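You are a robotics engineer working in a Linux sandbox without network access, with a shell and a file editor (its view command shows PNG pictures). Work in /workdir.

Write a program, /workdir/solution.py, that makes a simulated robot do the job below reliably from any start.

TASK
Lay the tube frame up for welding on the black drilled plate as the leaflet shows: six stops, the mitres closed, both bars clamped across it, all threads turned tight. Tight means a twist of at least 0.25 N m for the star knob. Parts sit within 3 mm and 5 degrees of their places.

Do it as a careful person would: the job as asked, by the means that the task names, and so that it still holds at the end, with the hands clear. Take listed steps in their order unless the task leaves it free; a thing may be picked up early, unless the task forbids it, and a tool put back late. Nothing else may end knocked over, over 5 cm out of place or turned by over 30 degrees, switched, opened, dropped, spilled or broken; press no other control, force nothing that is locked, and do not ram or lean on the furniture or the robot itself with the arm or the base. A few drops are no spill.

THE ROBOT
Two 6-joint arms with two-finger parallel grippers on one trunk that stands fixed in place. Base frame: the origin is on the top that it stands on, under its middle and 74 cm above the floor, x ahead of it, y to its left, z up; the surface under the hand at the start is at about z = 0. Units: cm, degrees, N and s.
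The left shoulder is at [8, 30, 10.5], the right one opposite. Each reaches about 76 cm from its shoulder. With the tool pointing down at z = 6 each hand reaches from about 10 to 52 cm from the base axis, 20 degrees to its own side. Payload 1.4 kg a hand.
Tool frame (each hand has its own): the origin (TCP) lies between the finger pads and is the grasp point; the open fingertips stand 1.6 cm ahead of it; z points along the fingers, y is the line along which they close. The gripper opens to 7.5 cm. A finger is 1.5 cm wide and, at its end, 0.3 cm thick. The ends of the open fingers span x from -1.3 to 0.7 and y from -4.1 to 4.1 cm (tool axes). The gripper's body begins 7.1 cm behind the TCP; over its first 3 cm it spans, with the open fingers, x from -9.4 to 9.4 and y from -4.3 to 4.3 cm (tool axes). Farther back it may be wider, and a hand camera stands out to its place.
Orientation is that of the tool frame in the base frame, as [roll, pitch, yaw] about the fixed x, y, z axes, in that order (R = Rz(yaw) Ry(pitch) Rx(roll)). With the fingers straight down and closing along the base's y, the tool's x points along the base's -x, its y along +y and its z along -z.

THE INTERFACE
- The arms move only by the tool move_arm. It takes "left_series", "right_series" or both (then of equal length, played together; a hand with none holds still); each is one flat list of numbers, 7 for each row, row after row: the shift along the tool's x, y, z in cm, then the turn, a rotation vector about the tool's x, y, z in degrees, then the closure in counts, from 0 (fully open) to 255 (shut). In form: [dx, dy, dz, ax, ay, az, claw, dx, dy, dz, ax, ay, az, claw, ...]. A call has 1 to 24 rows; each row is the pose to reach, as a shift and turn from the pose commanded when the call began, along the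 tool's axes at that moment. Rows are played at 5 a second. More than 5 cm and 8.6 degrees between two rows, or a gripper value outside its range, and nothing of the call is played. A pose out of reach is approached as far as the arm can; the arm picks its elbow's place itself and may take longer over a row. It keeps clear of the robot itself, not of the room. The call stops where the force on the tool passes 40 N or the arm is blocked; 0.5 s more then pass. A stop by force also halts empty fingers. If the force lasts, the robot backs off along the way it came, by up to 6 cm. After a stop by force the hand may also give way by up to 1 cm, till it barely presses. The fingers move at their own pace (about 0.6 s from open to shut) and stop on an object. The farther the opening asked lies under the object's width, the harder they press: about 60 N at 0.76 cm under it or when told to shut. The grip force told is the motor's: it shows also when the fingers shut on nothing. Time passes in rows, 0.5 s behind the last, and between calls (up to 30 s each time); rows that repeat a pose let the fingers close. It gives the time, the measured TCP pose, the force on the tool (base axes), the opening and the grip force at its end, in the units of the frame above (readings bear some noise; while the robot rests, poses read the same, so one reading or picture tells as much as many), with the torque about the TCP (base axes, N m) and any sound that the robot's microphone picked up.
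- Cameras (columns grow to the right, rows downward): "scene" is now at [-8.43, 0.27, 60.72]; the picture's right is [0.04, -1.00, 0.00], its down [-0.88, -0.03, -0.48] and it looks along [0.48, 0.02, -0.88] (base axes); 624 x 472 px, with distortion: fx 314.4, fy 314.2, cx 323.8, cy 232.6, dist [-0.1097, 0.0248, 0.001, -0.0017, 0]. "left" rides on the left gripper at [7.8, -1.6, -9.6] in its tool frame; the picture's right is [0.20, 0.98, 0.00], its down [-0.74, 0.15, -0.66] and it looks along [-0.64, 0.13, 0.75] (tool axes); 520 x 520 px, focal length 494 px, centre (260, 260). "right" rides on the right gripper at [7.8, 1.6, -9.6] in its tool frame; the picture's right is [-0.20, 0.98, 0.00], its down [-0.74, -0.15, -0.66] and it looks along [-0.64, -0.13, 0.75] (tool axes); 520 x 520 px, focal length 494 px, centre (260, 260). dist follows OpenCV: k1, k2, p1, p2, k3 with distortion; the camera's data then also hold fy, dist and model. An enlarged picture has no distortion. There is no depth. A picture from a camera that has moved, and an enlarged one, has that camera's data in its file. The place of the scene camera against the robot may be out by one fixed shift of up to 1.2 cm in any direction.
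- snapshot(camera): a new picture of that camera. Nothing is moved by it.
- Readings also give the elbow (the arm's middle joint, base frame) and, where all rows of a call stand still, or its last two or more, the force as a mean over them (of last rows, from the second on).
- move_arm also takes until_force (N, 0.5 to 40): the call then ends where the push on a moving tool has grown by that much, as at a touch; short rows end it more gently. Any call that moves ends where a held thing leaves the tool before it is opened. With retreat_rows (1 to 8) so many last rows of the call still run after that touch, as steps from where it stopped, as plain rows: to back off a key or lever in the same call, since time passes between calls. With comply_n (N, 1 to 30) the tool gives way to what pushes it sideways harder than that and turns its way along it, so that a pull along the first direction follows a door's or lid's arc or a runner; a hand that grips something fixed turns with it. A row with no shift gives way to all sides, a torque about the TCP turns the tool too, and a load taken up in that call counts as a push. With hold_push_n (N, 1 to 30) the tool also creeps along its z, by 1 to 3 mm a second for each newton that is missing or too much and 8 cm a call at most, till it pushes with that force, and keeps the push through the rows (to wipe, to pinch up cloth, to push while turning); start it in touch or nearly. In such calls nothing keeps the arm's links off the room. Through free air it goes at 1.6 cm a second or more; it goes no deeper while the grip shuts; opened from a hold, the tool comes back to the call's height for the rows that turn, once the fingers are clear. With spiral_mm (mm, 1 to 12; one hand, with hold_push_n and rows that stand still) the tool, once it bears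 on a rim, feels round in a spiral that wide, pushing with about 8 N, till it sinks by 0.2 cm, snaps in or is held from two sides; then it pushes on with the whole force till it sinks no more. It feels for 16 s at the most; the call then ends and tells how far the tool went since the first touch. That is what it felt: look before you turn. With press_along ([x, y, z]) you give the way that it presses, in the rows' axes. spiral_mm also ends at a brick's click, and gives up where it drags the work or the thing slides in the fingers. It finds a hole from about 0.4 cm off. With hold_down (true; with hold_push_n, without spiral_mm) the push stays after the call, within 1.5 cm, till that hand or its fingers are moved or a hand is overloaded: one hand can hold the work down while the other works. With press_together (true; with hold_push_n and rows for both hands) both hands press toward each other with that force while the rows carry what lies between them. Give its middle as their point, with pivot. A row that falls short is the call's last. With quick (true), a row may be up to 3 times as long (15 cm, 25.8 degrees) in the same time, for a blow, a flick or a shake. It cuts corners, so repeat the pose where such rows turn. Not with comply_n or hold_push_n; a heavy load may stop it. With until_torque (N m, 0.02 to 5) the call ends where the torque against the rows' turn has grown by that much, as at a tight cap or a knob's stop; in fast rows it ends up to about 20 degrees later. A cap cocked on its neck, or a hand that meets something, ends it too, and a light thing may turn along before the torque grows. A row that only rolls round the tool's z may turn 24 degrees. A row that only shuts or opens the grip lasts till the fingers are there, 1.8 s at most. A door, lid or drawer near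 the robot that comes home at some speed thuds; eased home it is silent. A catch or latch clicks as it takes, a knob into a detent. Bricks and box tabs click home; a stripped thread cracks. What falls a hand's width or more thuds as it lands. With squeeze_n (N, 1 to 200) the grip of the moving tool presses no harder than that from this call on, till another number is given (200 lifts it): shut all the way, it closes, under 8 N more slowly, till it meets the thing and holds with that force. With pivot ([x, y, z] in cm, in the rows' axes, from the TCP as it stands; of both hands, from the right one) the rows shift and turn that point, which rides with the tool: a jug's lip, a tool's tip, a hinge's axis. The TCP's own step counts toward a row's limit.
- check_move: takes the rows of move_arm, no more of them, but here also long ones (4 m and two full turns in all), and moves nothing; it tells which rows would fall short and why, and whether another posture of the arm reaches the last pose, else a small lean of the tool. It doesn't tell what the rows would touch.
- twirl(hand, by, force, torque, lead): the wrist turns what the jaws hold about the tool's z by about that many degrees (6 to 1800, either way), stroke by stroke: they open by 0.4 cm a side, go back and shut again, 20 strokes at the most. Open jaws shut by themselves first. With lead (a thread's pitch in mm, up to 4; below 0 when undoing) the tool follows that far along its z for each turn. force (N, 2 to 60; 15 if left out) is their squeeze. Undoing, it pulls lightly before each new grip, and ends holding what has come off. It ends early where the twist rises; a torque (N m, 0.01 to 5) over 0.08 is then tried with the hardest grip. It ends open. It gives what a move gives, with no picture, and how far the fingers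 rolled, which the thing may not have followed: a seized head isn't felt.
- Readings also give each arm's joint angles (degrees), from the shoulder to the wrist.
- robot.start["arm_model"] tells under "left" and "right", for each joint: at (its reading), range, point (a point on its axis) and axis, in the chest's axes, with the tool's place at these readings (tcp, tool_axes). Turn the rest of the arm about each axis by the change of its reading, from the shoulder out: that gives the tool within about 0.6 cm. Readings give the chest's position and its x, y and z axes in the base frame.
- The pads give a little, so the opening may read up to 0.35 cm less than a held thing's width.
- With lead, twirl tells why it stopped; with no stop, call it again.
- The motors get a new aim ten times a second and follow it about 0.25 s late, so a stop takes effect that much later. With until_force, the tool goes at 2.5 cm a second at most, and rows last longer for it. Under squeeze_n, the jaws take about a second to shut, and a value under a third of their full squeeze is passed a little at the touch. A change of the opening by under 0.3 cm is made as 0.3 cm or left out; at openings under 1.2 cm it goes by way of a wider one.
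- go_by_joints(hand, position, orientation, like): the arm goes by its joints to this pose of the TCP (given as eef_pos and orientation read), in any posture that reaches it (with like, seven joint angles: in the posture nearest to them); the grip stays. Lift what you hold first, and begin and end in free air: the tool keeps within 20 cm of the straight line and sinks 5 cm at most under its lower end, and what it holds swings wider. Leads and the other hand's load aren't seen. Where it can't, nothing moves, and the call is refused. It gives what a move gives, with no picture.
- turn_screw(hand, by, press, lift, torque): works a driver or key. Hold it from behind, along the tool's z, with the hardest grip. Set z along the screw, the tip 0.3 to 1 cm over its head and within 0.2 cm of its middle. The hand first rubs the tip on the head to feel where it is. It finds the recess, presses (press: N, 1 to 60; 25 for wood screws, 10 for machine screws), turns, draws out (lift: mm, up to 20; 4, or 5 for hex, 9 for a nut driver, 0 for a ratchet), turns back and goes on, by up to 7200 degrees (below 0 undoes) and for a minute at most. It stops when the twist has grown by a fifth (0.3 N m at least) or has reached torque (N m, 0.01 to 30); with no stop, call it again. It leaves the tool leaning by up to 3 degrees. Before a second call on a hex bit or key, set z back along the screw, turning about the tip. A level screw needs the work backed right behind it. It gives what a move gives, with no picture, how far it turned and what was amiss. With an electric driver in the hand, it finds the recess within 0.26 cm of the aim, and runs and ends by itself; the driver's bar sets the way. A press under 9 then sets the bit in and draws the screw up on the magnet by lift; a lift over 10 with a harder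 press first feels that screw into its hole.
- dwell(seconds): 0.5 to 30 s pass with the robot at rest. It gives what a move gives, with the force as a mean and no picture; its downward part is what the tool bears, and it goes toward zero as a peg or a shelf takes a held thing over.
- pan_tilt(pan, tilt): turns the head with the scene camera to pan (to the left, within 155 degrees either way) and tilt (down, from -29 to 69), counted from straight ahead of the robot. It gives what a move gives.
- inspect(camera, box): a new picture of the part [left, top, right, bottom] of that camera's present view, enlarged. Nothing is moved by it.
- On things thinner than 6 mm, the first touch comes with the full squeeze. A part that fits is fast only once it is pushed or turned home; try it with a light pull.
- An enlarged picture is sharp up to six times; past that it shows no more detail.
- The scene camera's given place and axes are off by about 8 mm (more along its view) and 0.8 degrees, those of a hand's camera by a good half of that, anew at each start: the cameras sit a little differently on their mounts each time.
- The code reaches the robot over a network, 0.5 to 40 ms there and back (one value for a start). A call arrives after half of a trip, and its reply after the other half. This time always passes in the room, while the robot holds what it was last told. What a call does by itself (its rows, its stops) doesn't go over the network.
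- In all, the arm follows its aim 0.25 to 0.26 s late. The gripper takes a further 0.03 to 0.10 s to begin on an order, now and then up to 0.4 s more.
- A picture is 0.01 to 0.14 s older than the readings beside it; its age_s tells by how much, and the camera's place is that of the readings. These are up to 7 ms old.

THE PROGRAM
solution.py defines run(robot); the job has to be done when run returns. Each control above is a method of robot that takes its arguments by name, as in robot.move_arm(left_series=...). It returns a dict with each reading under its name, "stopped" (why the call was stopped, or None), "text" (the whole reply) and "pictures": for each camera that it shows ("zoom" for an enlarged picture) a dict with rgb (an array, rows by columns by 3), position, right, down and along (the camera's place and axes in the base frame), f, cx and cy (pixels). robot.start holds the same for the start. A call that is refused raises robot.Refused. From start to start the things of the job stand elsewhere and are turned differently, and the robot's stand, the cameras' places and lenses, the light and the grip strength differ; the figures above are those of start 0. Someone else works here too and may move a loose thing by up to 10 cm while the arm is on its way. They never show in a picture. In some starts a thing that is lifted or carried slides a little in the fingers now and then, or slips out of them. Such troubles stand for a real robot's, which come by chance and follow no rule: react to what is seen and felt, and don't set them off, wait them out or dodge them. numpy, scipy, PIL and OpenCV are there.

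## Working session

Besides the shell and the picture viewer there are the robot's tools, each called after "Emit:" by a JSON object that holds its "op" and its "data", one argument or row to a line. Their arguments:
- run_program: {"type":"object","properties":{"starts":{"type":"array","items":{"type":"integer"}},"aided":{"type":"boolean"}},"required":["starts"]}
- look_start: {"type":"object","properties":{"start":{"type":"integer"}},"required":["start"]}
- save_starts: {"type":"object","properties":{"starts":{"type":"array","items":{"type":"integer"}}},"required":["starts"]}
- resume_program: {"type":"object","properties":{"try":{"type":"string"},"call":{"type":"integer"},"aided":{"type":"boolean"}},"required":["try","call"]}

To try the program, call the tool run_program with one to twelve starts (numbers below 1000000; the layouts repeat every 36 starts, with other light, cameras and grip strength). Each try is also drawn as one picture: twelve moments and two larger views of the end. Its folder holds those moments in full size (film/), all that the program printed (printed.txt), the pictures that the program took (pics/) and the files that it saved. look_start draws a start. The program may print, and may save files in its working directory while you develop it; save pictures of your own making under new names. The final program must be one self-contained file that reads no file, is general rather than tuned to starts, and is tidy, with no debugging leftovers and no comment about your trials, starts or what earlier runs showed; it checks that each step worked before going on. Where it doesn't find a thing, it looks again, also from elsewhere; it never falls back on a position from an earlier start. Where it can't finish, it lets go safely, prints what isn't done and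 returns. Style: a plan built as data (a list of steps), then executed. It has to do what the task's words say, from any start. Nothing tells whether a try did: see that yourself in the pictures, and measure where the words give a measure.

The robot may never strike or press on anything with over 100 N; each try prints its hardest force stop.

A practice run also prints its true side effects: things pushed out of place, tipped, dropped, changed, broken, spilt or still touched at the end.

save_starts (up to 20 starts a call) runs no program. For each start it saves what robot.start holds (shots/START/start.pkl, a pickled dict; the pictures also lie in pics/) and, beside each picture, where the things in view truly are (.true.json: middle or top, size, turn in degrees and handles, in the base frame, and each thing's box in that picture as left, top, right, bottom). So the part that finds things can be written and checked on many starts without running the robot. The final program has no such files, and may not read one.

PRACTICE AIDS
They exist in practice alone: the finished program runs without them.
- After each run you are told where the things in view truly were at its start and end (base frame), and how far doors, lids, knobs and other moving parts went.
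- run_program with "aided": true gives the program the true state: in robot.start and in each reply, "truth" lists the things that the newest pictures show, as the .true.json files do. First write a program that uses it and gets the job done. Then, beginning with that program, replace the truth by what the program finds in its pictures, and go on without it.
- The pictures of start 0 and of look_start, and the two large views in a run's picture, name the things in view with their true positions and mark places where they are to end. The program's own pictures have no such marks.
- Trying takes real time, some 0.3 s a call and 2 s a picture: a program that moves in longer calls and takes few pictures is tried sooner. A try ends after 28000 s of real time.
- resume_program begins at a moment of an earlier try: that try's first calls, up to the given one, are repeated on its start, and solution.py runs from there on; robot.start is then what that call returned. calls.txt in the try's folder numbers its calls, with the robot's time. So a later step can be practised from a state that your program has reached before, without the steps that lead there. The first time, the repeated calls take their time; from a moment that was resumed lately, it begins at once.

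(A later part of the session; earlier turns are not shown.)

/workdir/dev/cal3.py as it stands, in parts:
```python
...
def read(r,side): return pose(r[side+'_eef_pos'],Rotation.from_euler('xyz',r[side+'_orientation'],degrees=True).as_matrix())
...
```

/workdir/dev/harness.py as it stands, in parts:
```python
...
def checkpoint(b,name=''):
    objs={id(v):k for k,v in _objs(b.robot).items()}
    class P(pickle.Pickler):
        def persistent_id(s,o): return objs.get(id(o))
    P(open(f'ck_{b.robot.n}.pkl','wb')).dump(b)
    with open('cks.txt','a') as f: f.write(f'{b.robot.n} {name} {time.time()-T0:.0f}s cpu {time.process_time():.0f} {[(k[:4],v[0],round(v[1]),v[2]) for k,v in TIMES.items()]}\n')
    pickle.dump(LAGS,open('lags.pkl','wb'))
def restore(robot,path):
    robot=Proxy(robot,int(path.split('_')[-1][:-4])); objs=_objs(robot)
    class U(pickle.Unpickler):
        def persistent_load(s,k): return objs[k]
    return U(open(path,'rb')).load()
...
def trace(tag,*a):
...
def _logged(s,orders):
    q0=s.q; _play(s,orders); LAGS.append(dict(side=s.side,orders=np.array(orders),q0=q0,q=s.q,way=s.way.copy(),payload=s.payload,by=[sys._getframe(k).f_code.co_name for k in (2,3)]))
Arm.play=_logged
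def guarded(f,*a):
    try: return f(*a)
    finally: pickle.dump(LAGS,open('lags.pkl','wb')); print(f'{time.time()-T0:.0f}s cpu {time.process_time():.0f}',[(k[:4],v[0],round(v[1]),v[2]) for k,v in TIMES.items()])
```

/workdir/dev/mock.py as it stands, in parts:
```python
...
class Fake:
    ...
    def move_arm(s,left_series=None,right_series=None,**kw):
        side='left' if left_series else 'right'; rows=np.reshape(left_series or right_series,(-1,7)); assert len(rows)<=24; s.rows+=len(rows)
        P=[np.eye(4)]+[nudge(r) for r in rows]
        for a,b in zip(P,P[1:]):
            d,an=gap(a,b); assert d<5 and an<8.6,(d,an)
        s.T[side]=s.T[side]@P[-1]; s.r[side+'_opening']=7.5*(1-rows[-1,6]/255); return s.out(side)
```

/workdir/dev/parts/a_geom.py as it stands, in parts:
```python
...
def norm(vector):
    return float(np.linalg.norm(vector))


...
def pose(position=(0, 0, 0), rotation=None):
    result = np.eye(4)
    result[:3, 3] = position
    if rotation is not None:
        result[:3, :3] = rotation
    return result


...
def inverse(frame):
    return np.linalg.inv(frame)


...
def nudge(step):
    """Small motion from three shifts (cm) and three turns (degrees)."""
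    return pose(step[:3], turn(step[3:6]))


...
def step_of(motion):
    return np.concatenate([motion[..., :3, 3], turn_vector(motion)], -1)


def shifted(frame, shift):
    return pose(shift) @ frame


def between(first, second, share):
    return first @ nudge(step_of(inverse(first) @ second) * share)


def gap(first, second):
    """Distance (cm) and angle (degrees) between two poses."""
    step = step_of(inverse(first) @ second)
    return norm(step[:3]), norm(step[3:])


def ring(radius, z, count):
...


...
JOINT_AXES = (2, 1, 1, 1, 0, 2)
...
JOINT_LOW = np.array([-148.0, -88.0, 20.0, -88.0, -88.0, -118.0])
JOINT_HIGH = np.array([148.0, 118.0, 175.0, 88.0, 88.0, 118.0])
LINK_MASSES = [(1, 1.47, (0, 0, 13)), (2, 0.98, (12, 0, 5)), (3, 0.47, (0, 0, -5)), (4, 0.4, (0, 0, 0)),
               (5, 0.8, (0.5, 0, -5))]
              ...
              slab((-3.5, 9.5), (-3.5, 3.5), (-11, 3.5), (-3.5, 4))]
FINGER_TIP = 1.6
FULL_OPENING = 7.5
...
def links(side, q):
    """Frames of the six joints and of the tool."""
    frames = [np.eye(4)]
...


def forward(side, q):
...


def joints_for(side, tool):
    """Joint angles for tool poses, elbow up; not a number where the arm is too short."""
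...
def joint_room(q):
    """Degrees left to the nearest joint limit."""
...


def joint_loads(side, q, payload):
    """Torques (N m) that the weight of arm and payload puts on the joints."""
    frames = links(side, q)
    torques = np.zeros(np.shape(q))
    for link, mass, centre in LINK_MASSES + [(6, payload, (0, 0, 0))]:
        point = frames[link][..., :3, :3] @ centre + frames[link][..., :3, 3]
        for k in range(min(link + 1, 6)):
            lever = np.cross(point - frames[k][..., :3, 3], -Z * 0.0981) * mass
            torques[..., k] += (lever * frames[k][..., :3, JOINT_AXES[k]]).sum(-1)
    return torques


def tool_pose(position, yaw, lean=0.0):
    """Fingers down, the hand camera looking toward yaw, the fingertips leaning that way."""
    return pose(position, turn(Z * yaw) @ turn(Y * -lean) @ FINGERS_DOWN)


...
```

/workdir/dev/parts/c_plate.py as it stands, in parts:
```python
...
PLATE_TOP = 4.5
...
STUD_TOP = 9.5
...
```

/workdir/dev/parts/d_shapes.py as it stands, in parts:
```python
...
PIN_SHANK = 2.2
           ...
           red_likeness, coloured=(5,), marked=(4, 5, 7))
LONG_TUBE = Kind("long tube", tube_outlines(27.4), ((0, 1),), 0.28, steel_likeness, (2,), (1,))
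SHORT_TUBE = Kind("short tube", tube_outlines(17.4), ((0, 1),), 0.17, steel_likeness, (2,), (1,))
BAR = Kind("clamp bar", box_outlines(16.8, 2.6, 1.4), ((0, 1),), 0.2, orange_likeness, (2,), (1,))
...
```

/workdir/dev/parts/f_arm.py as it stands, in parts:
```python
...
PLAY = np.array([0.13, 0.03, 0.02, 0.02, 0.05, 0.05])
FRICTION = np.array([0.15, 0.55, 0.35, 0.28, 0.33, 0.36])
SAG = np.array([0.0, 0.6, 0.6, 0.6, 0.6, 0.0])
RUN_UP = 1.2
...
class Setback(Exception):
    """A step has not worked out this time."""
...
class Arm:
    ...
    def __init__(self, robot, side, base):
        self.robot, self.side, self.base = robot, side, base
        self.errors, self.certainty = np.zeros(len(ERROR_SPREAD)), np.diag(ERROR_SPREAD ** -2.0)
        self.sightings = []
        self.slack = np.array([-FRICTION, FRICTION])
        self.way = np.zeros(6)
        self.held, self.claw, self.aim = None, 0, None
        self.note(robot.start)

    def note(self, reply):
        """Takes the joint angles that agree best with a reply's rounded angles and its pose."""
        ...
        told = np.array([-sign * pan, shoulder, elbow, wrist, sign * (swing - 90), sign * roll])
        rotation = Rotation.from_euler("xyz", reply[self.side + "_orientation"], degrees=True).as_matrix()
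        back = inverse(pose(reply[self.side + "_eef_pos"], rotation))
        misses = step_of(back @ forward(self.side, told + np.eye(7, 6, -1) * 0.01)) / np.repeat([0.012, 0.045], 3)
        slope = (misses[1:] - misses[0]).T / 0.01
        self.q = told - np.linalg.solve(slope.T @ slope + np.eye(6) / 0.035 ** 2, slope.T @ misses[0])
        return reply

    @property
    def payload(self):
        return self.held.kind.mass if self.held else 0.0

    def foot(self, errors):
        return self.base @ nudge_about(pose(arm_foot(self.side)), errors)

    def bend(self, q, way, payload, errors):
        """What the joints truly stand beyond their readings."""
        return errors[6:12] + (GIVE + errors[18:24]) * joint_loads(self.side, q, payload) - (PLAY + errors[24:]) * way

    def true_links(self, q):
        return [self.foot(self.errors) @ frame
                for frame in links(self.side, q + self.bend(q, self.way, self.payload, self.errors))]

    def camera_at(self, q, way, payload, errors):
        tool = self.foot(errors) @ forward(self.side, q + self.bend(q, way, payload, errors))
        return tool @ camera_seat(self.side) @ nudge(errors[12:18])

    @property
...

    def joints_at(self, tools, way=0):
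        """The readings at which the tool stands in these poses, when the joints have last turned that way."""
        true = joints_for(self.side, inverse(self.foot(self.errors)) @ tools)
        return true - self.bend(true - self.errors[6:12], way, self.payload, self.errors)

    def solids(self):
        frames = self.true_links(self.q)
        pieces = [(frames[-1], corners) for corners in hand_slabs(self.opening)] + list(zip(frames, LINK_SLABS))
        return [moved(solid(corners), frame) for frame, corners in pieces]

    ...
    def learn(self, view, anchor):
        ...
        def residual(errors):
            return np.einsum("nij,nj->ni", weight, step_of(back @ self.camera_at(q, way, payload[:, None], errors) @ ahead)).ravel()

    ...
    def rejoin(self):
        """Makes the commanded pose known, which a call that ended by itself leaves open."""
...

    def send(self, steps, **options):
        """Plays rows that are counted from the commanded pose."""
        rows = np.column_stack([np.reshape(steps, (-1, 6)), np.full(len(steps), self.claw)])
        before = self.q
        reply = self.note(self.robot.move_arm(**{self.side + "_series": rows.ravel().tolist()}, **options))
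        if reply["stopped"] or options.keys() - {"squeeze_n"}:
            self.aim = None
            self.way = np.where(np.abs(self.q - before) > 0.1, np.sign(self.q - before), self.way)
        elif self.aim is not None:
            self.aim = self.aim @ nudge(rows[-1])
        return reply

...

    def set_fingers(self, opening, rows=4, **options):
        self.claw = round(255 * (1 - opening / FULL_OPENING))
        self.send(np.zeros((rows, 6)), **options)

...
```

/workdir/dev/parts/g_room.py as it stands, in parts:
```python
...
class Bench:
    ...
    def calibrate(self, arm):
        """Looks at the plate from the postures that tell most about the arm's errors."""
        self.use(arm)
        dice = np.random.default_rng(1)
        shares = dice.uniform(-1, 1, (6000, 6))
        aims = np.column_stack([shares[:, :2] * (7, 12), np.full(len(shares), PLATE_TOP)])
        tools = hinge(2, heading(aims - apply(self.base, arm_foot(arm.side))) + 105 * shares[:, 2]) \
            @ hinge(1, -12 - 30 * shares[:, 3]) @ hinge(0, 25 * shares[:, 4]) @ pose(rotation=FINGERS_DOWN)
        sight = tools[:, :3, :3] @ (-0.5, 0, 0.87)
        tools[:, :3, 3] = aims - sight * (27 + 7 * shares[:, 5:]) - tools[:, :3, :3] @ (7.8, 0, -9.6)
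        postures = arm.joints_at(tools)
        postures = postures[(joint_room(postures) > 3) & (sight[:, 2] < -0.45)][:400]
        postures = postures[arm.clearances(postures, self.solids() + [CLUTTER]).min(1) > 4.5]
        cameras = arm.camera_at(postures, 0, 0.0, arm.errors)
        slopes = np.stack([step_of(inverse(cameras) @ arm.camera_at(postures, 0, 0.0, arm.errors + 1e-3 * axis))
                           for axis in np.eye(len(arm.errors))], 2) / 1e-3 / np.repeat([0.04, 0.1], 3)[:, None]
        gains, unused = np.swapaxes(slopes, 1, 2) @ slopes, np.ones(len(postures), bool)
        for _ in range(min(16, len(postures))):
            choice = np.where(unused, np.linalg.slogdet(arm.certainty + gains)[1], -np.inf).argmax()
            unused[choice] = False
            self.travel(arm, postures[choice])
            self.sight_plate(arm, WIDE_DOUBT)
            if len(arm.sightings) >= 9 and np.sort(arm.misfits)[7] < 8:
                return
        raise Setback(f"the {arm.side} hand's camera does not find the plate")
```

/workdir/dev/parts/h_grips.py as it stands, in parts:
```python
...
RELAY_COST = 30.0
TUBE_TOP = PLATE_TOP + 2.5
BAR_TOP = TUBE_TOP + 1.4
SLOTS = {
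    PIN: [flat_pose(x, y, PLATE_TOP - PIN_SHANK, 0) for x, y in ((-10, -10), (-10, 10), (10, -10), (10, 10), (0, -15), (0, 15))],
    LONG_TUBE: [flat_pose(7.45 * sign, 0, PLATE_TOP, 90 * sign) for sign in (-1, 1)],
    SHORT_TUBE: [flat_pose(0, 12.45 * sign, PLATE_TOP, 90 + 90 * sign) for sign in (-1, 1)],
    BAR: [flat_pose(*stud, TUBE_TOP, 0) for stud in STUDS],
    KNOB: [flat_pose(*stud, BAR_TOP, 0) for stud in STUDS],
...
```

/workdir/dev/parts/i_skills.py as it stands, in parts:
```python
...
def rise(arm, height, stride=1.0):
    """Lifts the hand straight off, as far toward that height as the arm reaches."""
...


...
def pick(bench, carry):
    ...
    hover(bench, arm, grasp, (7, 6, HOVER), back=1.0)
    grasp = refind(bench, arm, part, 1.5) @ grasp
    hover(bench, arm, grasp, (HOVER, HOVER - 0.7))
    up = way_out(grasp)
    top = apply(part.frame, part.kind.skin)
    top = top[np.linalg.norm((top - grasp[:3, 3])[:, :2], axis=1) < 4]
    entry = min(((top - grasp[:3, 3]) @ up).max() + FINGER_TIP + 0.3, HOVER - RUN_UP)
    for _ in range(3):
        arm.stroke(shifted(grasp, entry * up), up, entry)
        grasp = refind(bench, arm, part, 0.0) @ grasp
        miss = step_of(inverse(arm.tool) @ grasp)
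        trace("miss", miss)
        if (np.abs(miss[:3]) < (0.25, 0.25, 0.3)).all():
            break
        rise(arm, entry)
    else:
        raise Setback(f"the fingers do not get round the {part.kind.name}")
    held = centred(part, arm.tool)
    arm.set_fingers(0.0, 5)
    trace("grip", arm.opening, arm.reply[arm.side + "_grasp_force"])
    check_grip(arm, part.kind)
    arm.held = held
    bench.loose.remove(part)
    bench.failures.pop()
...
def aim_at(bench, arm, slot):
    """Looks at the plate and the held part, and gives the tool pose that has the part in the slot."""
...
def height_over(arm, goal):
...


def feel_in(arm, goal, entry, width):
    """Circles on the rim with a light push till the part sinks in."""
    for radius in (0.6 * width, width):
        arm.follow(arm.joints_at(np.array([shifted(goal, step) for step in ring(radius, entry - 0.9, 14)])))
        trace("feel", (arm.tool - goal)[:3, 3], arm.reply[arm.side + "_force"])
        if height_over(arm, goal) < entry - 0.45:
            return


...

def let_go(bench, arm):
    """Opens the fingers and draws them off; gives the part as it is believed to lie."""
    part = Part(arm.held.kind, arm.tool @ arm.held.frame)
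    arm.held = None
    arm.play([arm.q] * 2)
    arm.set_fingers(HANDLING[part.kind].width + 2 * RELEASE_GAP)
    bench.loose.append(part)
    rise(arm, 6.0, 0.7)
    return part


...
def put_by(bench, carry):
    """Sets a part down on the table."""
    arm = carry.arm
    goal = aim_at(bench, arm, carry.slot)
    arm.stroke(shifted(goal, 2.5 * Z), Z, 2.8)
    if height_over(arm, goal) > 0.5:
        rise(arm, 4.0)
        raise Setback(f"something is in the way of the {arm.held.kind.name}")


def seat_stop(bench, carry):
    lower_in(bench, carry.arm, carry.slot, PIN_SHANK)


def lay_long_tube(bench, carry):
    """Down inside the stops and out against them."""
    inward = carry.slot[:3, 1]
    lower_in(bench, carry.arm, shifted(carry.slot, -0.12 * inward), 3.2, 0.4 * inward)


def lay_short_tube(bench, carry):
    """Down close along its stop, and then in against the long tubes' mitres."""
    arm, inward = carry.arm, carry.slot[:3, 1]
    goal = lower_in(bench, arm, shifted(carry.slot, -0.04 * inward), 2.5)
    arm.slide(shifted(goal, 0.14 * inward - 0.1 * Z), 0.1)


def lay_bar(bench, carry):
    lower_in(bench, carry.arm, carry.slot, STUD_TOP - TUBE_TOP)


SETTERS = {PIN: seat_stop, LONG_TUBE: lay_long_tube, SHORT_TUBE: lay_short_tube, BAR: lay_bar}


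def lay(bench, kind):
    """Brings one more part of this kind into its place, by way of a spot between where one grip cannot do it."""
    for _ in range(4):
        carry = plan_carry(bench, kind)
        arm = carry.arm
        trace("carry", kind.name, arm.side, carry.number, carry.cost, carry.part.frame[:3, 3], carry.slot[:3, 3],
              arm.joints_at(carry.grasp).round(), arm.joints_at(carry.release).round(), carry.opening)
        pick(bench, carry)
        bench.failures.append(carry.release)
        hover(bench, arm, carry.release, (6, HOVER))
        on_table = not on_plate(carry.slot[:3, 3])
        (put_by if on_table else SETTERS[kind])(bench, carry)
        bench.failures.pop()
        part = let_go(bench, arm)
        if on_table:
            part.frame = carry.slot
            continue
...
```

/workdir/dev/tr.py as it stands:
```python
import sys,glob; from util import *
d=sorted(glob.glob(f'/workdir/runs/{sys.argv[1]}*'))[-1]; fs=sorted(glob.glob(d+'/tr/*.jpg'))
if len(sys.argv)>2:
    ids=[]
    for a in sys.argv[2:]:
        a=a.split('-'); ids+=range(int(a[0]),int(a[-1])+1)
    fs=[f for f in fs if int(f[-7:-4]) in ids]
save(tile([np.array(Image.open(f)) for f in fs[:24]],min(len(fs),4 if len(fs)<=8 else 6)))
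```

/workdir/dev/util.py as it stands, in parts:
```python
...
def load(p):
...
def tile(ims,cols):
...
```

```bash
cd /workdir/dev; cat lib.py; cat > /tmp/sag.py <<'E'
import sys; sys.path.insert(0,'/workdir/dev')
from lib import *
L=pickle.load(open('/workdir/runs/019_start0/lags.pkl','rb'))
for e in L:
    if e['by'][0]=='stroke' or e['by'][0]=='swing':
        o=e['orders'][-1]; q=e['q']
        tq=joint_loads(e['side'],q,1.0)-joint_loads(e['side'],q,0.0)
        print(e['by'][0][:3],e['payload'],(q-o+FRICTION*e['way']).round(2),e['way'].astype(int),tq.round(1)[1:5],q.round())
E
python3 /tmp/sag.py
```

```text
import glob
for _f in sorted(glob.glob('/workdir/dev/parts/*.py')):
    exec(compile(open(_f).read(),_f,'exec'))
from util import *
swi 0.0 [ 0.25 -0.86  1.2  -0.63 -0.41 -0.17] [-1 -1 -1  1 -1 -1] [ 4.7  3.5  1.7 -0. ] [28. 28. 34. 65.  4.  8.]
swi 0.0 [-0.12  0.4   1.57 -0.9  -0.11 -0.19] [-1  1 -1 -1 -1 -1] [5.3 3.6 1.5 0. ] [-146.   40.   32.   59.   -0.   -0.]
swi 0.0 [ 0.03 -0.06 -0.16  0.25  0.11 -0.27] [-1 -1  1  1 -1 -1] [2.6 2.7 0.3 0. ] [-54.  -3.  97.  70. -10. -34.]
str 0.0 [ 0.02 -0.06 -0.04  0.06 -0.1  -0.  ] [ 1 -1  1 -1  1  1] [2.6 2.8 0.3 0.1] [-54.  -3. 102.  65. -10. -33.]
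str 0.0 [-0.07 -0.1  -0.16  0.05 -0.03  0.3 ] [ 1 -1  1 -1  1  1] [2.6 2.8 0.3 0.1] [-55.  -4. 102.  66. -10. -33.]
str 0.0 [-0.03  0.17 -0.39  0.27 -0.12  0.11] [ 1 -1  1 -1  1  1] [2.6 2.8 0.3 0.1] [-54.  -3. 102.  65. -10. -33.]
str 0.0 [-0.03 -0.34  0.15 -0.05 -0.1  -0.11] [ 1 -1  1 -1  1  1] [2.6 2.8 0.3 0.1] [-54.  -4. 103.  65. -10. -34.]
swi 0.0 [-0.08  0.09  0.38 -0.28  0.27  0.25] [ 1  1 -1  1  1  1] [ 3.4  2.6  0.1 -0. ] [-36.  17.  78.  72.  -4. -23.]
str 0.0 [-0.11  0.27 -0.61  0.61 -0.05 -0.  ] [ 1 -1  1 -1  1  1] [ 3.4  2.6  0.1 -0. ] [-36.  18.  81.  69.  -5. -23.]
str 0.0 [ 0.03  0.01  0.2  -0.17 -0.08 -0.13] [ 1 -1  1 -1  1  1] [ 3.3  2.6  0.1 -0. ] [-35.  16.  84.  67.  -5. -23.]
str 0.0 [-0.15  0.4  -0.48  0.33  0.15  0.07] [ 1 -1  1 -1  1  1] [ 3.4  2.6  0.1 -0. ] [-36.  17.  83.  67.  -4. -23.]
str 0.0 [ 0.   -0.07  0.16 -0.05  0.18  0.1 ] [ 1 -1  1 -1  1  1] [ 3.3  2.6  0.1 -0. ] [-36.  16.  83.  68.  -4. -23.]
swi 0.0 [ 0.08 -0.25  0.85 -0.72 -0.24 -0.16] [-1  1 -1  1  1  1] [ 3.2  2.4 -0.  -0. ] [-67.  18.  77.  76.   2.   7.]
str 0.0 [-0.1   0.44 -0.74  0.38 -0.08  0.  ] [ 1 -1  1 -1  1  1] [ 3.2  2.4 -0.  -0. ] [-67.  18.  79.  73.   3.   7.]
str 0.0 [-0.07  0.27 -0.22  0.12 -0.11  0.01] [ 1 -1  1 -1  1  1] [ 3.2  2.4 -0.  -0. ] [-66.  17.  81.  72.   3.   7.]
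str 0.0 [-0.07 -0.06  0.02  0.01  0.04  0.12] [ 1 -1  1 -1  1  1] [ 3.2  2.4 -0.  -0. ] [-67.  17.  82.  71.   3.   7.]
str 0.0 [ 0.15  0.31 -0.4   0.38 -0.23  0.01] [ 1 -1  1 -1  1  1] [ 3.2  2.4 -0.  -0. ] [-66.  18.  81.  72.   3.   7.]
swi 0.0 [-0.25 -0.22 -0.34  0.08  0.01  0.32] [ 1 -1  1  1 -1  1] [ 1.3  2.  -0.4  0.1] [-47. -16. 111.  85.   2.  17.]
str 0.0 [ 0.13 -0.07 -0.19  0.16 -0.33 -0.24] [ 1 -1  1 -1  1  1] [ 1.3  2.  -0.4  0.1] [-46. -17. 116.  81.   1.  16.]
str 0.0 [-0.21  0.32 -0.33  0.23 -0.07  0.2 ] [ 1  1  1 -1  1  1] [ 1.3  2.  -0.5  0.1] [-47. -16. 116.  81.   2.  17.]
str 0.0 [-0.12  0.17 -0.1   0.15 -0.15  0.2 ] [ 1  1  1 -1  1  1] [ 1.3  2.  -0.5  0.1] [-47. -16. 116.  81.   2.  17.]
str 0.0 [-0.15  0.41 -0.19  0.06 -0.06  0.24] [ 1  1  1 -1  1  1] [ 1.3  2.  -0.5  0.1] [-46. -15. 116.  81.   2.  17.]
swi 0.0 [ 0.02  0.66 -0.34  0.1  -0.06 -0.31] [ 1  1 -1 -1 -1 -1] [2.5 2.9 0.4 0.1] [ -0.  -8. 111.  57.  -5.  -8.]
swi 0.0 [ 0.33  0.63 -0.52  0.16 -0.11 -0.48] [ 1  1  1 -1  1 -1] [ 2.6  2.8  0.3 -0. ] [ 13.  -5. 115.  52.  -1.  -9.]
swi 0.0 [ 0.31  0.4  -0.24  0.42 -0.2  -0.26] [-1  1  1 -1  1  1] [ 2.8  2.7  0.3 -0. ] [ 13.   0. 115.  46.  -1.  -8.]
str 0.0 [ 0.08  0.12 -0.13  0.39 -0.09  0.16] [ 1  1  1 -1  1  1] [ 2.8  2.6  0.3 -0. ] [ 12.   3. 124.  35.  -1.  -7.]
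str 0.0 [-0.1  -0.13 -0.05  0.3   0.09  0.01] [ 1  1  1 -1  1  1] [ 2.8  2.6  0.4 -0. ] [ 12.   4. 123.  35.  -1.  -8.]
swi 0.28 [-0.47  0.25  0.66  1.43  0.78  0.03] [ 1 -1 -1  1  1 -1] [ 2.6  3.4  1.  -0. ] [ 12. -18. 113.  50.  -0.  -8.]
swi 0.28 [ 0.12  0.77  0.84  0.55 -0.08 -0.18] [-1  1 -1  1 -1 -1] [2.6 2.7 0.3 0.1] [-54.  -2.  97.  70. -10. -34.]
str 0.28 [-0.17  0.76  0.52  0.54  0.19  0.25] [ 1 -1  1 -1  1  1] [2.6 2.7 0.3 0. ] [-55.  -4. 102.  66. -10. -33.]
str 0.28 [-0.03  0.77  0.39  0.75  0.03  0.16] [ 1 -1  1 -1  1  1] [2.6 2.7 0.3 0. ] [-54.  -3. 103.  65. -10. -33.]
str 0.28 [-0.01  0.72  0.54  0.67 -0.1  -0.06] [ 1 -1  1 -1  1  1] [2.6 2.7 0.3 0.1] [-55.  -3. 102.  66. -10. -33.]
str 0.28 [0.07 0.68 0.38 0.78 0.05 0.05] [ 1 -1  1 -1  1  1] [2.6 2.7 0.3 0. ] [-54.  -2. 102.  65. -10. -33.]
swi 0.28 [-0.17  1.22  0.42  0.24  0.28  0.07] [ 1  1 -1  1  1  1] [ 3.4  2.6  0.1 -0. ] [-36.  18.  77.  73.  -4. -23.]
str 0.28 [-0.05  1.12  0.45  0.36  0.04  0.04] [ 1 -1  1 -1  1  1] [ 3.4  2.6  0.1 -0. ] [-36.  17.  83.  67.  -4. -23.]
str 0.28 [-0.27  0.92  0.69  0.31  0.33  0.14] [ 1 -1  1 -1  1  1] [ 3.4  2.6  0.1 -0. ] [-36.  17.  82.  68.  -4. -23.]
str 0.28 [ 0.06  1.14  0.36  0.57 -0.19 -0.05] [ 1 -1  1 -1  1  1] [ 3.3  2.6  0.1 -0. ] [-35.  16.  83.  68.  -5. -23.]
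str 0.28 [-0.09  1.27 -0.17  0.91  0.03  0.04] [ 1 -1  1 -1  1  1] [ 3.3  2.6  0.1 -0. ] [-36.  17.  82.  69.  -4. -23.]
swi 0.28 [0.01 0.89 1.02 0.1  0.21 0.2 ] [ 1 -1  1 -1  1  1] [ 3.2  2.8  0.4 -0. ] [-36.   9.  83.  69.  -4. -23.]
swi 0.28 [-0.05  0.96  0.6  -0.05 -0.03  0.02] [-1  1 -1  1  1  1] [ 3.2  2.4 -0.  -0. ] [-67.  18.  76.  77.   3.   7.]
str 0.28 [ 0.07  1.04  0.64 -0.39  0.1   0.06] [ 1 -1  1 -1  1  1] [ 3.2  2.4 -0.  -0. ] [-67.  17.  82.  71.   3.   7.]
str 0.28 [ 0.05  1.03  0.43 -0.1  -0.11  0.04] [ 1 -1  1 -1  1  1] [ 3.2  2.4 -0.  -0. ] [-67.  17.  81.  72.   3.   8.]
str 0.28 [ 0.03  1.06  0.7  -0.33 -0.14  0.  ] [ 1 -1  1 -1  1  1] [ 3.2  2.4 -0.  -0. ] [-66.  18.  81.  72.   3.   7.]
str 0.28 [-0.15  1.02  0.44 -0.13  0.01  0.11] [ 1 -1  1 -1  1  1] [ 3.2  2.4 -0.  -0. ] [-67.  18.  81.  72.   3.   8.]
swi 0.28 [ 0.09  1.08 -0.21  0.18  0.1   0.02] [ 1 -1  1 -1  1  1] [ 3.   2.5  0.1 -0. ] [-67.  10.  86.  72.   3.   8.]
swi 0.28 [-0.36  0.14  0.33 -0.49  0.42  0.57] [ 1 -1  1  1 -1  1] [ 1.3  2.  -0.4  0.1] [-47. -16. 111.  85.   2.  18.]
str 0.28 [-0.23  0.3   0.28 -0.82  0.15  0.36] [ 1 -1  1 -1  1  1] [ 1.3  2.1 -0.4  0.1] [-47. -17. 116.  80.   2.  17.]
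str 0.28 [-0.19  1.06  0.04 -0.72  0.25  0.37] [ 1  1  1 -1  1  1] [ 1.4  2.  -0.4  0.1] [-47. -15. 115.  80.   2.  17.]
str 0.28 [ 0.1   0.72  0.29 -0.9   0.15  0.08] [ 1  1  1 -1  1  1] [ 1.3  2.  -0.4  0.1] [-45. -16. 117.  79.   2.  16.]
str 0.28 [-0.4   0.18  0.24 -0.8   0.5   0.67] [ 1 -1  1 -1  1  1] [ 1.3  2.1 -0.4  0.1] [-46. -16. 116.  81.   2.  17.]
```

```bash
cd /workdir/dev; cp -r parts /tmp/parts_bak1; python3 - <<'E'
import re
def sub(path,old,new,cnt=1):
    s=open(path).read(); assert s.count(old)>=1,(path,old[:60]); open(path,'w').write(s.replace(old,new) if cnt==0 else s.replace(old,new,cnt))
def cut(path,a,b,new):
    s=open(path).read(); i=s.index(a); j=s.index(b,i) if b else len(s); open(path,'w').write(s[:i]+new+s[j:])
cut('parts/a_geom.py','def joint_loads','def tool_pose','''def torques_of(frames, link, centre, force):
    """Torques (N m) that a force on a point of one link puts on the joints."""
    point = (frames[link][..., :3, :3] @ np.asarray(centre, float)[..., None])[..., 0] + frames[link][..., :3, 3]
    return np.stack([(np.cross(point - frame[..., :3, 3], force) * frame[..., :3, axis]).sum(-1) * (k <= link) / 100
                     for k, (frame, axis) in enumerate(zip(frames, JOINT_AXES))], -1)


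def joint_loads(side, q, load):
    """Torques from the arm's weight and from a load: a point in the tool frame and the force on it."""
    frames = links(side, q)
    return (sum(torques_of(frames, link, centre, mass * GRAVITY) for link, mass, centre in LINK_MASSES)
            + torques_of(frames, 6, load[..., :3], load[..., 3:]))


''')
sub('parts/a_geom.py','FINGER_TIP = 1.6','GRAVITY = -9.81 * Z\nFINGER_TIP = 1.6')
sub('parts/d_shapes.py','((0, 1),), 0.28,','((0, 1),), 0.37,'); sub('parts/d_shapes.py','((0, 1),), 0.17,','((0, 1),), 0.22,')
f='parts/f_arm.py'
cut(f,'FRICTION = ','RUN_UP','''FRICTION = np.array([0.17, 0.65, 0.5, 0.42, 0.35, 0.33])
SOFTNESS = np.array([0.72, 0.72, 0.72, 5.7, 5.7, 5.7])
NO_LOAD = np.zeros(6)
''')
sub(f,'''        self.slack = np.array([-FRICTION, FRICTION])
        self.way = np.zeros(6)
''','''        self.way, self.trim, self.push = np.zeros(6), np.zeros(6), np.zeros(3)
''')
cut(f,'    @property\n    def payload','    def foot','''    @property
    def load(self):
        """The held part's middle, and its weight together with what the room pushes back."""
        centre, mass = (self.held.middle, self.held.kind.mass) if self.held else (0 * Z, 0.0)
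        return np.append(centre, mass * GRAVITY - self.push @ self.base[:3, :3])

    @property
    def posture(self):
        """The readings without the play that the joints have taken up."""
        return self.q - (PLAY + self.errors[24:]) * self.way

''')
s=open(f).read().replace('self.payload','self.load').replace('payload[:, None]','load').replace('payload','load'); open(f,'w').write(s)
cut(f,'    def joints_at','    def solids','''    def joints_at(self, tools):
        """The postures at which the tool stands in these poses."""
        true = joints_for(self.side, inverse(self.foot(self.errors)) @ tools)
        return true - self.bend(true - self.errors[6:12], 0, self.load, self.errors)

''')
cut(f,'    def send','    def set_fingers','''    def lose_aim(self, before):
        self.aim = None
        self.way = np.where(np.abs(self.q - before) > 0.1, np.sign(self.q - before), self.way)

    def send(self, steps, **options):
        """Plays rows that are counted from the commanded pose."""
        rows = np.column_stack([np.reshape(steps, (-1, 6)), np.full(len(steps), self.claw)])
        before = self.q
        reply = self.note(self.robot.move_arm(**{self.side + "_series": rows.ravel().tolist()}, **options))
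        if reply["stopped"] or "out of reach" in reply["text"] or options.keys() - {"squeeze_n"}:
            self.lose_aim(before)
        elif self.aim is not None:
            self.aim = self.aim @ nudge(rows[-1])
        return reply

    def play(self, orders):
        if self.aim is None:
            self.rejoin()
        orders = np.clip(orders, JOINT_LOW - 1.5, JOINT_HIGH + 1.5)
        if np.max(np.array(gap(self.aim, forward(self.side, orders[0]))) / (4.0, 7.5)) > 1:
            orders = np.vstack([np.linspace(joints_for(self.side, self.aim), orders[0], 4)[1:-1], orders])
        for first in range(0, len(orders), 24):
            reply = self.send(step_of(inverse(self.aim) @ forward(self.side, orders[first:first + 24])))
            if self.aim is None:
                raise Setback(f"the {self.side} arm was stopped: {reply['stopped'] or 'out of reach'}")

    def follow(self, path):
        """Takes the joints along a path of postures, each led by its friction, its play and its sag under the load."""
        path, ways, last = np.array(path), [], self.posture
        for q in path:
            moving = np.abs(q - last) > 0.1
            self.way, last = np.where(moving, np.sign(q - last), self.way), np.where(moving, q, last)
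            ways.append(self.way)
        sag = SOFTNESS * torques_of(links(self.side, path), 6, self.load[:3], self.load[3:])
        self.play(path + self.trim - sag + (FRICTION + PLAY + self.errors[24:]) * ways)

    def swing(self, goal):
        """Goes straight by the joints."""
        self.trim = np.zeros(6)
        fine = forward(self.side, np.linspace(self.q, goal, 41))
        steps = step_of(inverse(fine[:-1]) @ fine[1:]) / np.repeat([3.2, 6.5], 3)
        count = math.ceil(40 * np.linalg.norm(steps.reshape(-1, 3), axis=1).max())
        self.follow(np.linspace(self.posture, goal, max(count, 1) + 1)[1:])

    def line(self, poses, stride):
        """Postures along straight lines from the first of the poses through the others."""
        tools = []
        for start, goal in zip(poses, poses[1:]):
            distance, angle = gap(start, goal)
            count = max(1, math.ceil(distance / stride), math.ceil(angle / 5))
            tools += [between(start, goal, (k + 1) / count) for k in range(count)]
        path = self.joints_at(np.array(tools))
        if joint_room(path).min() < -1:
            raise Setback(f"a pose is out of the {self.side} arm's reach")
        return path

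    def slide(self, goal, stride=1.0):
        self.follow(self.line([self.tool, goal], stride))

    def stroke(self, mark, up=Z, onward=(), stride=0.4):
        """Comes down through the pose mark, and on through others, with every joint under way so that none sticks."""
        start = shifted(mark, RUN_UP * up)
        before, run_up = self.line([self.tool, start], 1.5), self.line([start, mark], 0.3)
        way = np.where(np.abs(run_up[-1] - run_up[-2]) > 0.03, np.sign(run_up[-1] - run_up[-2]), 1)
        aside = -way * np.maximum(0, 0.9 - way * (run_up[-1] - before[-1]))
        self.follow([*before + aside * np.linspace(0, 1, len(before) + 1)[1:, None], before[-1] + aside,
                     *run_up + aside * np.linspace(1, 0, len(run_up) + 1)[1:, None],
                     *(self.line([mark, *onward], stride) if onward else [])])

    def take_up(self, goal):
        """Notes by how much the joints have missed a pose in free air, for the next moves at this place."""
        self.trim += np.clip(0.7 * (self.joints_at(goal) - self.posture), -0.8, 0.8)

    def relax(self):
        """Tells the joints to be where they are, so that the hand presses on nothing."""
        self.push = np.zeros(3)
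        self.play([self.q] * 2)

''')
s=open('parts/g_room.py').read().replace('0, 0.0, arm.errors','0, NO_LOAD, arm.errors'); open('parts/g_room.py','w').write(s)
f='parts/i_skills.py'
sub(f,'arm.stroke(shifted(grasp, entry * up), up, entry)','arm.stroke(shifted(grasp, entry * up), up, [grasp])')
sub(f,'''            break
        rise(arm, entry)''','''            break
        if abs(miss[2]) < 0.5:
            arm.take_up(grasp)
        rise(arm, entry)''')
cut(f,'def feel_in','def let_go','''def feel_in(arm, goal, level, width):
    """Spirals on the rim, which is at that height, with a light push till the part sinks in."""
    shares = np.arange(1, 61) / 60
    spiral = width * (0.15 + 0.85 * shares[:, None]) * np.tile(ring(1, 0, 12), (5, 1)) + (level - 0.5) * Z
    for steps in np.split(spiral, 5):
        arm.follow(arm.joints_at(np.array([shifted(goal, step) for step in steps])))
        trace("feel", (arm.tool - goal)[:3, 3], arm.reply[arm.side + "_force"])
        if height_over(arm, goal) < level - 0.3:
            return


def enter(bench, arm, slot, level, route=((0, 0.4), (0, -1.2))):
    """Brings the held part into the mouth of its slot, which is level over it; gives the tool's pose for the slot.

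    route: offsets toward the slot's +y and heights over the mouth; the aim is tried out at the first of them.
    """
    goal = aim_at(bench, arm, slot)
    offsets = [inward * slot[:3, 1] + (level + height) * Z for inward, height in route]
    up = (offsets[0] - offsets[1]) / (offsets[0] - offsets[1])[2]
    for attempt in range(4):
        for _ in range(3):
            arm.stroke(shifted(goal, offsets[0]), up)
            arm.take_up(shifted(goal, offsets[0]))
            goal = aim_at(bench, arm, slot)
            miss = (arm.tool - shifted(goal, offsets[0]))[:3, 3]
            trace("aim", miss, arm.trim)
            if norm(miss * (1, 1, 0.6)) < 0.17:
                break
        arm.stroke(shifted(goal, offsets[0]), up, [shifted(goal, offset) for offset in offsets[1:]], 0.25)
        trace("enter", (arm.tool - goal)[:3, 3], arm.reply[arm.side + "_force"])
        if height_over(arm, goal) > level - 0.65:
            feel_in(arm, shifted(goal, offsets[-1] * (1, 1, 0)), min(height_over(arm, goal), level + 0.2), 0.6 + 0.1 * attempt)
            arm.slide(shifted(goal, offsets[-1]), 0.4)
        if height_over(arm, goal) < level - 0.65:
            return goal
        rise(arm, 1.5)
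        goal = aim_at(bench, arm, slot)
    raise Setback(f"the {arm.held.kind.name} does not go into its place")


def touch_down(arm, goal):
    """Lowers the held part till it bears on what is under it, with a wiggle where it binds."""
    arm.slide(shifted(goal, -0.3 * Z), 0.4)
    trace("down", (arm.tool - goal)[:3, 3], arm.reply[arm.side + "_force"])
    if height_over(arm, goal) > 0.3:
        feel_in(arm, goal, 0.0, 0.4) if height_over(arm, goal) > 9 else arm.follow(arm.joints_at(np.array([shifted(goal, step) for step in ring(0.4, -0.7, 12)])))
        arm.slide(shifted(goal, -0.3 * Z), 0.4)
        trace("down", (arm.tool - goal)[:3, 3], arm.reply[arm.side + "_force"])
    if height_over(arm, goal) > 0.45:
        raise Setback(f"the {arm.held.kind.name} sticks on its way down")


''')
sub(f,'''    arm.held = None
    arm.play([arm.q] * 2)
''','''    arm.held = None
    arm.relax()
''')
sub(f,'arm.stroke(shifted(goal, 2.5 * Z), Z, 2.8)','arm.stroke(shifted(goal, 2.5 * Z), Z, [shifted(goal, -0.3 * Z)])')
cut(f,'def seat_stop','SETTERS','''def seat_stop(bench, carry):
    touch_down(carry.arm, enter(bench, carry.arm, carry.slot, PIN_SHANK))


def lay_long_tube(bench, carry):
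    """Down inside the stops and out along them, and over again till it lies midway between the plate's ends."""
    arm, (along, inward) = carry.arm, carry.slot[:3, :2].T
    goal = enter(bench, arm, carry.slot, STOP_HEIGHT, ((0.4, 0.4), (0.1, -1.2)))
    offset, up = -0.35 * inward, Z + 0.2 * inward
    for _ in range(4):
        arm.stroke(shifted(goal, offset), up, [shifted(goal, offset - 0.2 * Z)])
        goal = aim_at(bench, arm, carry.slot)
        miss = (arm.tool - goal)[:3, 3]
        trace("settle", miss @ carry.slot[:3, :3], step_of(inverse(goal) @ arm.tool)[3:])
        if abs(miss @ along) < 0.06 and miss @ inward < -0.02:
            break
        offset = offset - 0.8 * (miss @ along) * along - max(0.0, miss @ inward + 0.1) * inward
    if height_over(arm, goal) > 0.45:
        raise Setback("something lies under the long tube")


def lay_short_tube(bench, carry):
    """Out against its stop, down along it, and then in against the long tubes' mitres."""
    arm, inward = carry.arm, carry.slot[:3, 1]
    goal = enter(bench, arm, carry.slot, TUBE_TOP - PLATE_TOP, ((0.25, 1.1), (0.1, 0.35), (-0.35, 0.25), (-0.35, -1.2)))
    touch_down(arm, shifted(goal, -0.1 * inward))
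    goal = aim_at(bench, arm, carry.slot)
    facing = bench.placed.get((SHORT_TUBE, 1 - carry.number))
    depth = 0.1 if facing is None else np.clip(0.28 + (facing.frame - SLOTS[SHORT_TUBE][1 - carry.number])[:3, 3] @ inward, 0.05, 0.22)
    for force in np.arange(0, 5.1, 0.3):
        arm.push = force * inward
        arm.follow(arm.joints_at(np.array([shifted(goal, depth * inward - 0.1 * Z)] * 2)))
        trace("push", force, depth, (arm.tool - goal)[:3, 3] @ carry.slot[:3, :3], step_of(inverse(goal) @ arm.tool)[3:])
        if (arm.tool - goal)[:3, 3] @ inward > depth - 0.03:
            break


def lay_bar(bench, carry):
    touch_down(carry.arm, enter(bench, carry.arm, carry.slot, STUD_TOP - TUBE_TOP))


''')
sub('parts/h_grips.py','TUBE_TOP = PLATE_TOP','STOP_HEIGHT = 3.2\nTUBE_TOP = PLATE_TOP')
sub('harness.py','payload=s.payload','load=s.load,trim=s.trim.copy()')
E
cat > exp9.py <<'E'
def main(robot):
    b=restore(robot,'/workdir/runs/016_start0/ck_208.pkl')
    for a in b.arms.values():
        a.trim,a.push=np.zeros(6),np.zeros(3); a.sightings=[(s[0],s[1],np.append(0*Z,s[2]*GRAVITY),s[3],shifted(s[4],0.1*Z),s[5]) for s in a.sightings]; a.errors[2]+=0.1
    b.head.fix=shifted(b.head.fix,0.1*Z)
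    for kind in [LONG_TUBE]*2+[SHORT_TUBE]*2+[BAR]:
        lay(b,kind); checkpoint(b,kind.name)
def run(robot): guarded(main,robot)
E
./build.sh harness.py exp9.py; python3 plan2.py 0
```

```text
1884 ../solution.py
start 0
  stop pin  r8 l8 r8 r9 r9 l11 30
  long tube  l10 l14 3
  short tube  l11 l12 2
  clamp bar  r9 r10 2
  star knob  r10 1
```

Emit:
{"op": "resume_program", "data": {
  "try": "016_start0",
  "call": 208
}}

```text
start 0: the program crashed; ended at 665 s after 147 calls; force stops 0; side effects: fx tube3 is still touched; picture: runs/020_start0/film.png
truly, at the start (base frame, cm): stop pin middle [38.0, -14.8, 2.7], turned -18.0 degrees; stop pin middle [37.7, -27.5, 2.7], turned 29.0 degrees; stop pin middle [10.0, 5.7, 2.7], turned 88.0 degrees; stop pin middle [50.9, -36.3, 2.7], turned 85.0 degrees; stop pin middle [44.1, -15.7, 2.7], turned 89.0 degrees; stop pin middle [24.1, -26.5, 2.7], turned 148.0 degrees; long mitred tube middle [28.3, 29.7, 1.3], turned 6.0 degrees; long mitred tube middle [35.4, 36.6, 1.3], turned 4.0 degrees; short mitred tube middle [26.8, 42.9, 1.3], turned -4.0 degrees; short mitred tube middle [36.9, 48.9, 1.3], turned -175.0 degrees; orange clamp bar middle [8.0, -14.3, 0.7], turned -132.0 degrees; orange clamp bar middle [20.6, -36.7, 0.7], turned -94.0 degrees; star knob middle [56.4, -20.0, 1.5], turned 64.0 degrees; frame leaflet middle [55.9, 11.0, 13.3], turned -84.0 degrees
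truly, at the end (base frame, cm): stop pin middle [39.5, -4.0, 5.0], turned 162.0 degrees; stop pin middle [19.5, -4.0, 5.0], turned 103.0 degrees; stop pin middle [29.5, 21.0, 5.0], turned 30.0 degrees; stop pin middle [39.5, 16.0, 5.0], turned 175.0 degrees; stop pin middle [29.5, -9.0, 5.0], turned -136.0 degrees; stop pin middle [19.5, 16.0, 5.0], turned -94.0 degrees; long mitred tube middle [37.1, 5.9, 5.8], turned 90.0 degrees; long mitred tube middle [22.0, 6.2, 5.8], turned -90.0 degrees; short mitred tube middle [26.8, 42.9, 1.3], turned -4.0 degrees; short mitred tube middle [29.9, 18.6, 6.2], turned -179.0 degrees; orange clamp bar middle [8.0, -14.3, 0.7], turned -132.0 degrees; orange clamp bar middle [20.6, -36.7, 0.7], turned -94.0 degrees; star knob middle [23.5, -43.3, 1.5], turned 85.0 degrees; star knob middle [56.4, -20.0, 1.5], turned 64.0 degrees; frame leaflet middle [55.9, 11.0, 13.3], turned -84.0 degrees
326s cpu 18 [('move', 85, 237, 767), ('snap', 28, 29, 0), ('insp', 34, 42, 0)]
Traceback (most recent call last):
  File "solution.py", line 1884, in run
    def run(robot): guarded(main,robot)
                    ~~~~~~~^^^^^^^^^^^^
  File "solution.py", line 1875, in guarded
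    try: return f(*a)
                ~^^^^
  File "solution.py", line 1883, in main
    lay(b,kind); checkpoint(b,kind.name)
    ~~~^^^^^^^^
  File "solution.py", line 1810, in lay
    (put_by if on_table else SETTERS[kind])(bench, carry)
    ~~~~~~~~~~~~~~~~~~~~~~~~~~~~~~~~~~~~~~~^^^^^^^^^^^^^^
  File "solution.py", line 1780, in lay_short_tube
    touch_down(arm, shifted(goal, -0.1 * inward))
    ~~~~~~~~~~^^^^^^^^^^^^^^^^^^^^^^^^^^^^^^^^^^^
  File "solution.py", line 1715, in touch_down
    raise Setback(f"the {arm.held.kind.name} sticks on its way down")
<run_path>.Setback: the short tube sticks on its way down
```

```bash
cd /workdir/dev; cut -c1-170 ../runs/020_start0/trace.txt; python3 tr.py 020 20-40
```

```text
carry long tube left 0 9.96 [ 5.89 30.59 -0.03] [-7.45  0.    4.5 ] [ 12.   3. 124.  35.  -1.  -7.] [-55.  -2. 117.  49. -10. -33.] 4.50
refind long t m0.74 s0.93 c0.89 v0.65 #1 [ 0.26  0.08 -0.08]
refind long t m0.78 s0.96 c0.90 v0.68 #2 [0.25 0.03 0.07]
miss [-0.39 -0.04 -0.13  0.16 -0.42  0.18]
refind long t m0.79 s0.98 c0.89 v0.66 #3 [-0.21 -0.02  0.01]
miss [ 0.34  0.01 -0.08  0.02 -0.2  -0.15]
refind long t m0.78 s0.96 c0.90 v0.68 #4 [ 0.06 -0.   -0.  ]
miss [-0.19  0.01  0.04  0.01  0.22 -0.09]
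grip 2.47 60.20
holes 7 [ 0.    0.01 -0.03  0.01 -0.    0.08]
load long t m0.36 s0.74 c0.93 v0.40 #5 [-0.07 -0.03 -0.05 -1.25  0.48 -0.  ]
holes 6 [0.01 0.02 0.   0.02 0.13 0.1 ]
load long t m0.37 s0.73 c0.92 v0.40 #6 [-0.06 -0.04 -0.04 -0.48  0.35  0.01]
aim [ 0.01 -0.12  0.22] [ 0.01 -0.07  0.35 -0.28  0.06  0.04]
holes 6 [0.04 0.03 0.02 0.08 0.12 0.02]
load long t m0.38 s0.74 c0.92 v0.40 #7 [ 0.11 -0.01  0.03  0.09 -0.38  0.23]
aim [ 0.05  0.08 -0.14] [-0.01 -0.04  0.19 -0.05  0.02 -0.13]
enter [0.04 0.03 2.03] [1.6, -1.1, -2.6]
holes 6 [-0.    0.02 -0.01 -0.04  0.2   0.1 ]
load long t m0.55 s0.81 c0.91 v0.35 #8 [ 0.13 -0.15 -0.41  0.01 -0.46  0.47]
settle [-0.24 -0.28  0.31] [-0.95 -0.28  0.68]
holes 5 [-0.03 -0.01  0.01 -0.03  0.18  0.06]
load long t m0.57 s0.84 c0.92 v0.35 #9 [ 0.02  0.01 -0.01 -0.02  0.31 -0.12]
settle [ 0.35 -0.19  0.29] [-0.51  0.04  0.18]
holes 5 [-0.05 -0.02 -0.   -0.02  0.12  0.01]
load long t m0.58 s0.84 c0.92 v0.32 #10 [-0.01  0.07  0.1  -0.34  1.15 -0.54]
settle [-0.12 -0.17  0.18] [-0.59  1.15 -0.47]
holes 4 [-0.04 -0.01  0.02 -0.04  0.14  0.06]
load long t m0.61 s0.86 c0.92 v0.35 #11 [ 0.01 -0.02 -0.05  0.    0.56  0.29]
settle [ 0.08 -0.16  0.29] [-0.75  0.41  0.43]
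measure long t m0.64 s0.89 c0.94 v0.40 #12 #13 #14 [-7.54  0.16  4.54] -90.09 0.99
carry long tube left None 19.86 [-1.22 23.69 -0.04] [-23.14  45.89   0.  ] [ -0.   5. 124.  52.   2.   7.] [ 99. -10. 137.  53.   3. 102.] 4.50
refind long t m0.70 s0.91 c0.89 v0.62 #15 [ 0.26  0.   -0.1 ]
refind long t m0.76 s0.97 c0.90 v0.66 #16 [ 0.13 -0.03  0.02]
miss [-0.1   0.01 -0.14  0.05 -0.2   0.56]
grip 2.48 60.00
holes 0 [ 0. -0.  0. -0. -0. -0.]
load long t m0.43 s0.97 c0.47 v0.26 #17 [-0.04 -0.02 -0.09 -0.1   0.2   0.19]
carry long tube left 1 9.86 [-23.14  45.89   0.  ] [7.45 0.   4.5 ] [ 84.  -8. 133.  52.  -6. -63.] [-40.  28.  80.  66.  -6. -49.] 4.50
refind long t m0.73 s0.92 c0.97 v0.60 #18 [ 0.48  0.35 -0.15]
refind long t m0.79 s0.97 c0.96 v0.72 #19 [-0.03  0.06  0.06]
miss [-0.08  0.2  -0.12 -0.16 -0.11  0.01]
grip 2.47 60.10
holes 5 [ 0.01 -0.05  0.01 -0.11 -0.06 -0.03]
load long t m0.51 s0.66 c0.98 v0.47 #20 [ 0.17 -0.03 -0.24 -0.48  0.25  0.18]
holes 4 [ 0.   -0.04  0.03 -0.11 -0.15 -0.07]
load long t m0.78 s0.92 c0.97 v0.47 #21 [ 0.09 -0.    0.01 -1.59 -0.1   0.3 ]
aim [-0.06  0.   -0.05] [ 0.07 -0.12  0.15 -0.14 -0.02  0.05]
enter [-0.01  0.01  2.05] [-0.6, 1.0, -3.2]
holes 4 [-0.04 -0.07  0.03 -0.12 -0.09 -0.07]
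load long t m0.75 s0.96 c0.95 v0.28 #22 [-0.02  0.   -0.    0.87 -0.03 -0.18]
settle [ 0.07 -0.13 -0.01] [ 1.17 -0.09 -0.25]
holes 4 [ 0.01 -0.07  0.01 -0.15 -0.08 -0.06]
load long t m0.75 s0.96 c0.95 v0.28 #23 [ 0.   -0.01  0.01  0.18 -0.05 -0.01]
settle [ 0.03 -0.16 -0.01] [ 0.62 -0.03 -0.07]
measure long t m0.79 s0.98 c0.97 v0.34 #24 #25 #26 [7.57 0.   4.47] 89.98 0.50
carry short tube left 1 11.46 [ 7.33 42.77 -0.01] [ 0.   12.45  4.5 ] [ 29.  21. 101.  40.  -6. -22.] [-25.  -3. 118.  47.  10.  25.] 4.50
refind short  m0.73 s0.95 c0.93 v0.53 #27 [ 0.14 -0.01 -0.15]
refind short  m0.79 s0.99 c0.96 v0.61 #28 [ 0.11  0.09 -0.01]
miss [-0.15  0.06  0.07  0.29 -0.12  0.04]
grip 2.46 59.90
holes 2 [ 0.06 -0.13 -0.01 -0.37 -0.15 -0.15]
load short  m0.77 s0.91 c0.89 v0.53 #29 [-0.07 -0.04 -0.46 -0.35  0.85  0.32]
holes 2 [ 0.17 -0.1   0.01 -0.36 -0.33 -0.14]
load short  m0.73 s0.94 c0.90 v0.49 #30 [-0.08  0.02  0.18 -0.48 -1.25  0.41]
aim [ 0.09  0.05 -0.13] [ 0.13 -0.09  0.09 -0.17 -0.07 -0.06]
enter [0.12 0.2  2.  ] [0.7, -0.5, 4.9]
feel [ 0.09 -0.14  1.99] [-1.8, 1.2, 0.2]
feel [ 0.08 -0.16  1.88] [-2.3, 0.2, 0.5]
feel [-0.08 -0.24  1.82] [-3.4, 1.7, -0.4]
feel [-0.02 -0.25  1.78] [-1.2, -1.2, 1.3]
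feel [ 0.14 -0.27  1.78] [-2.7, -0.3, 0.2]
holes 2 [ 0.11 -0.07 -0.02 -0.35 -0.16 -0.17]
load short  m0.59 s0.85 c0.85 v0.51 #31 [-0.09 -0.06 -0.26  0.51  0.81  0.13]
holes 2 [ 0.13 -0.1   0.03 -0.29 -0.24 -0.18]
load short  m0.64 s0.91 c0.85 v0.47 #32 [-0.    0.01 -0.1   0.05 -0.48 -0.07]
aim [-0.03 -0.04 -0.16] [ 0.15 -0.36  0.06 -0.1   0.06  0.06]
enter [0.05 0.11 1.92] [1.7, -0.8, 5.6]
feel [ 0.06 -0.21  1.92] [-0.8, -0.3, 0.4]
feel [ 0.1  -0.22  1.86] [-1.0, -0.6, 0.6]
feel [ 0.1  -0.22  1.83] [-2.2, 0.6, -0.8]
feel [ 0.43 -0.32  1.89] [-1.4, 0.7, 0.2]
feel [ 0.56 -0.21  1.46] [-2.0, 1.0, -2.6]
down [ 0.45 -0.    0.54] [0.0, -0.2, 5.0]
down [ 0.52 -0.01  0.51] [-1.2, -0.9, 5.3]
```

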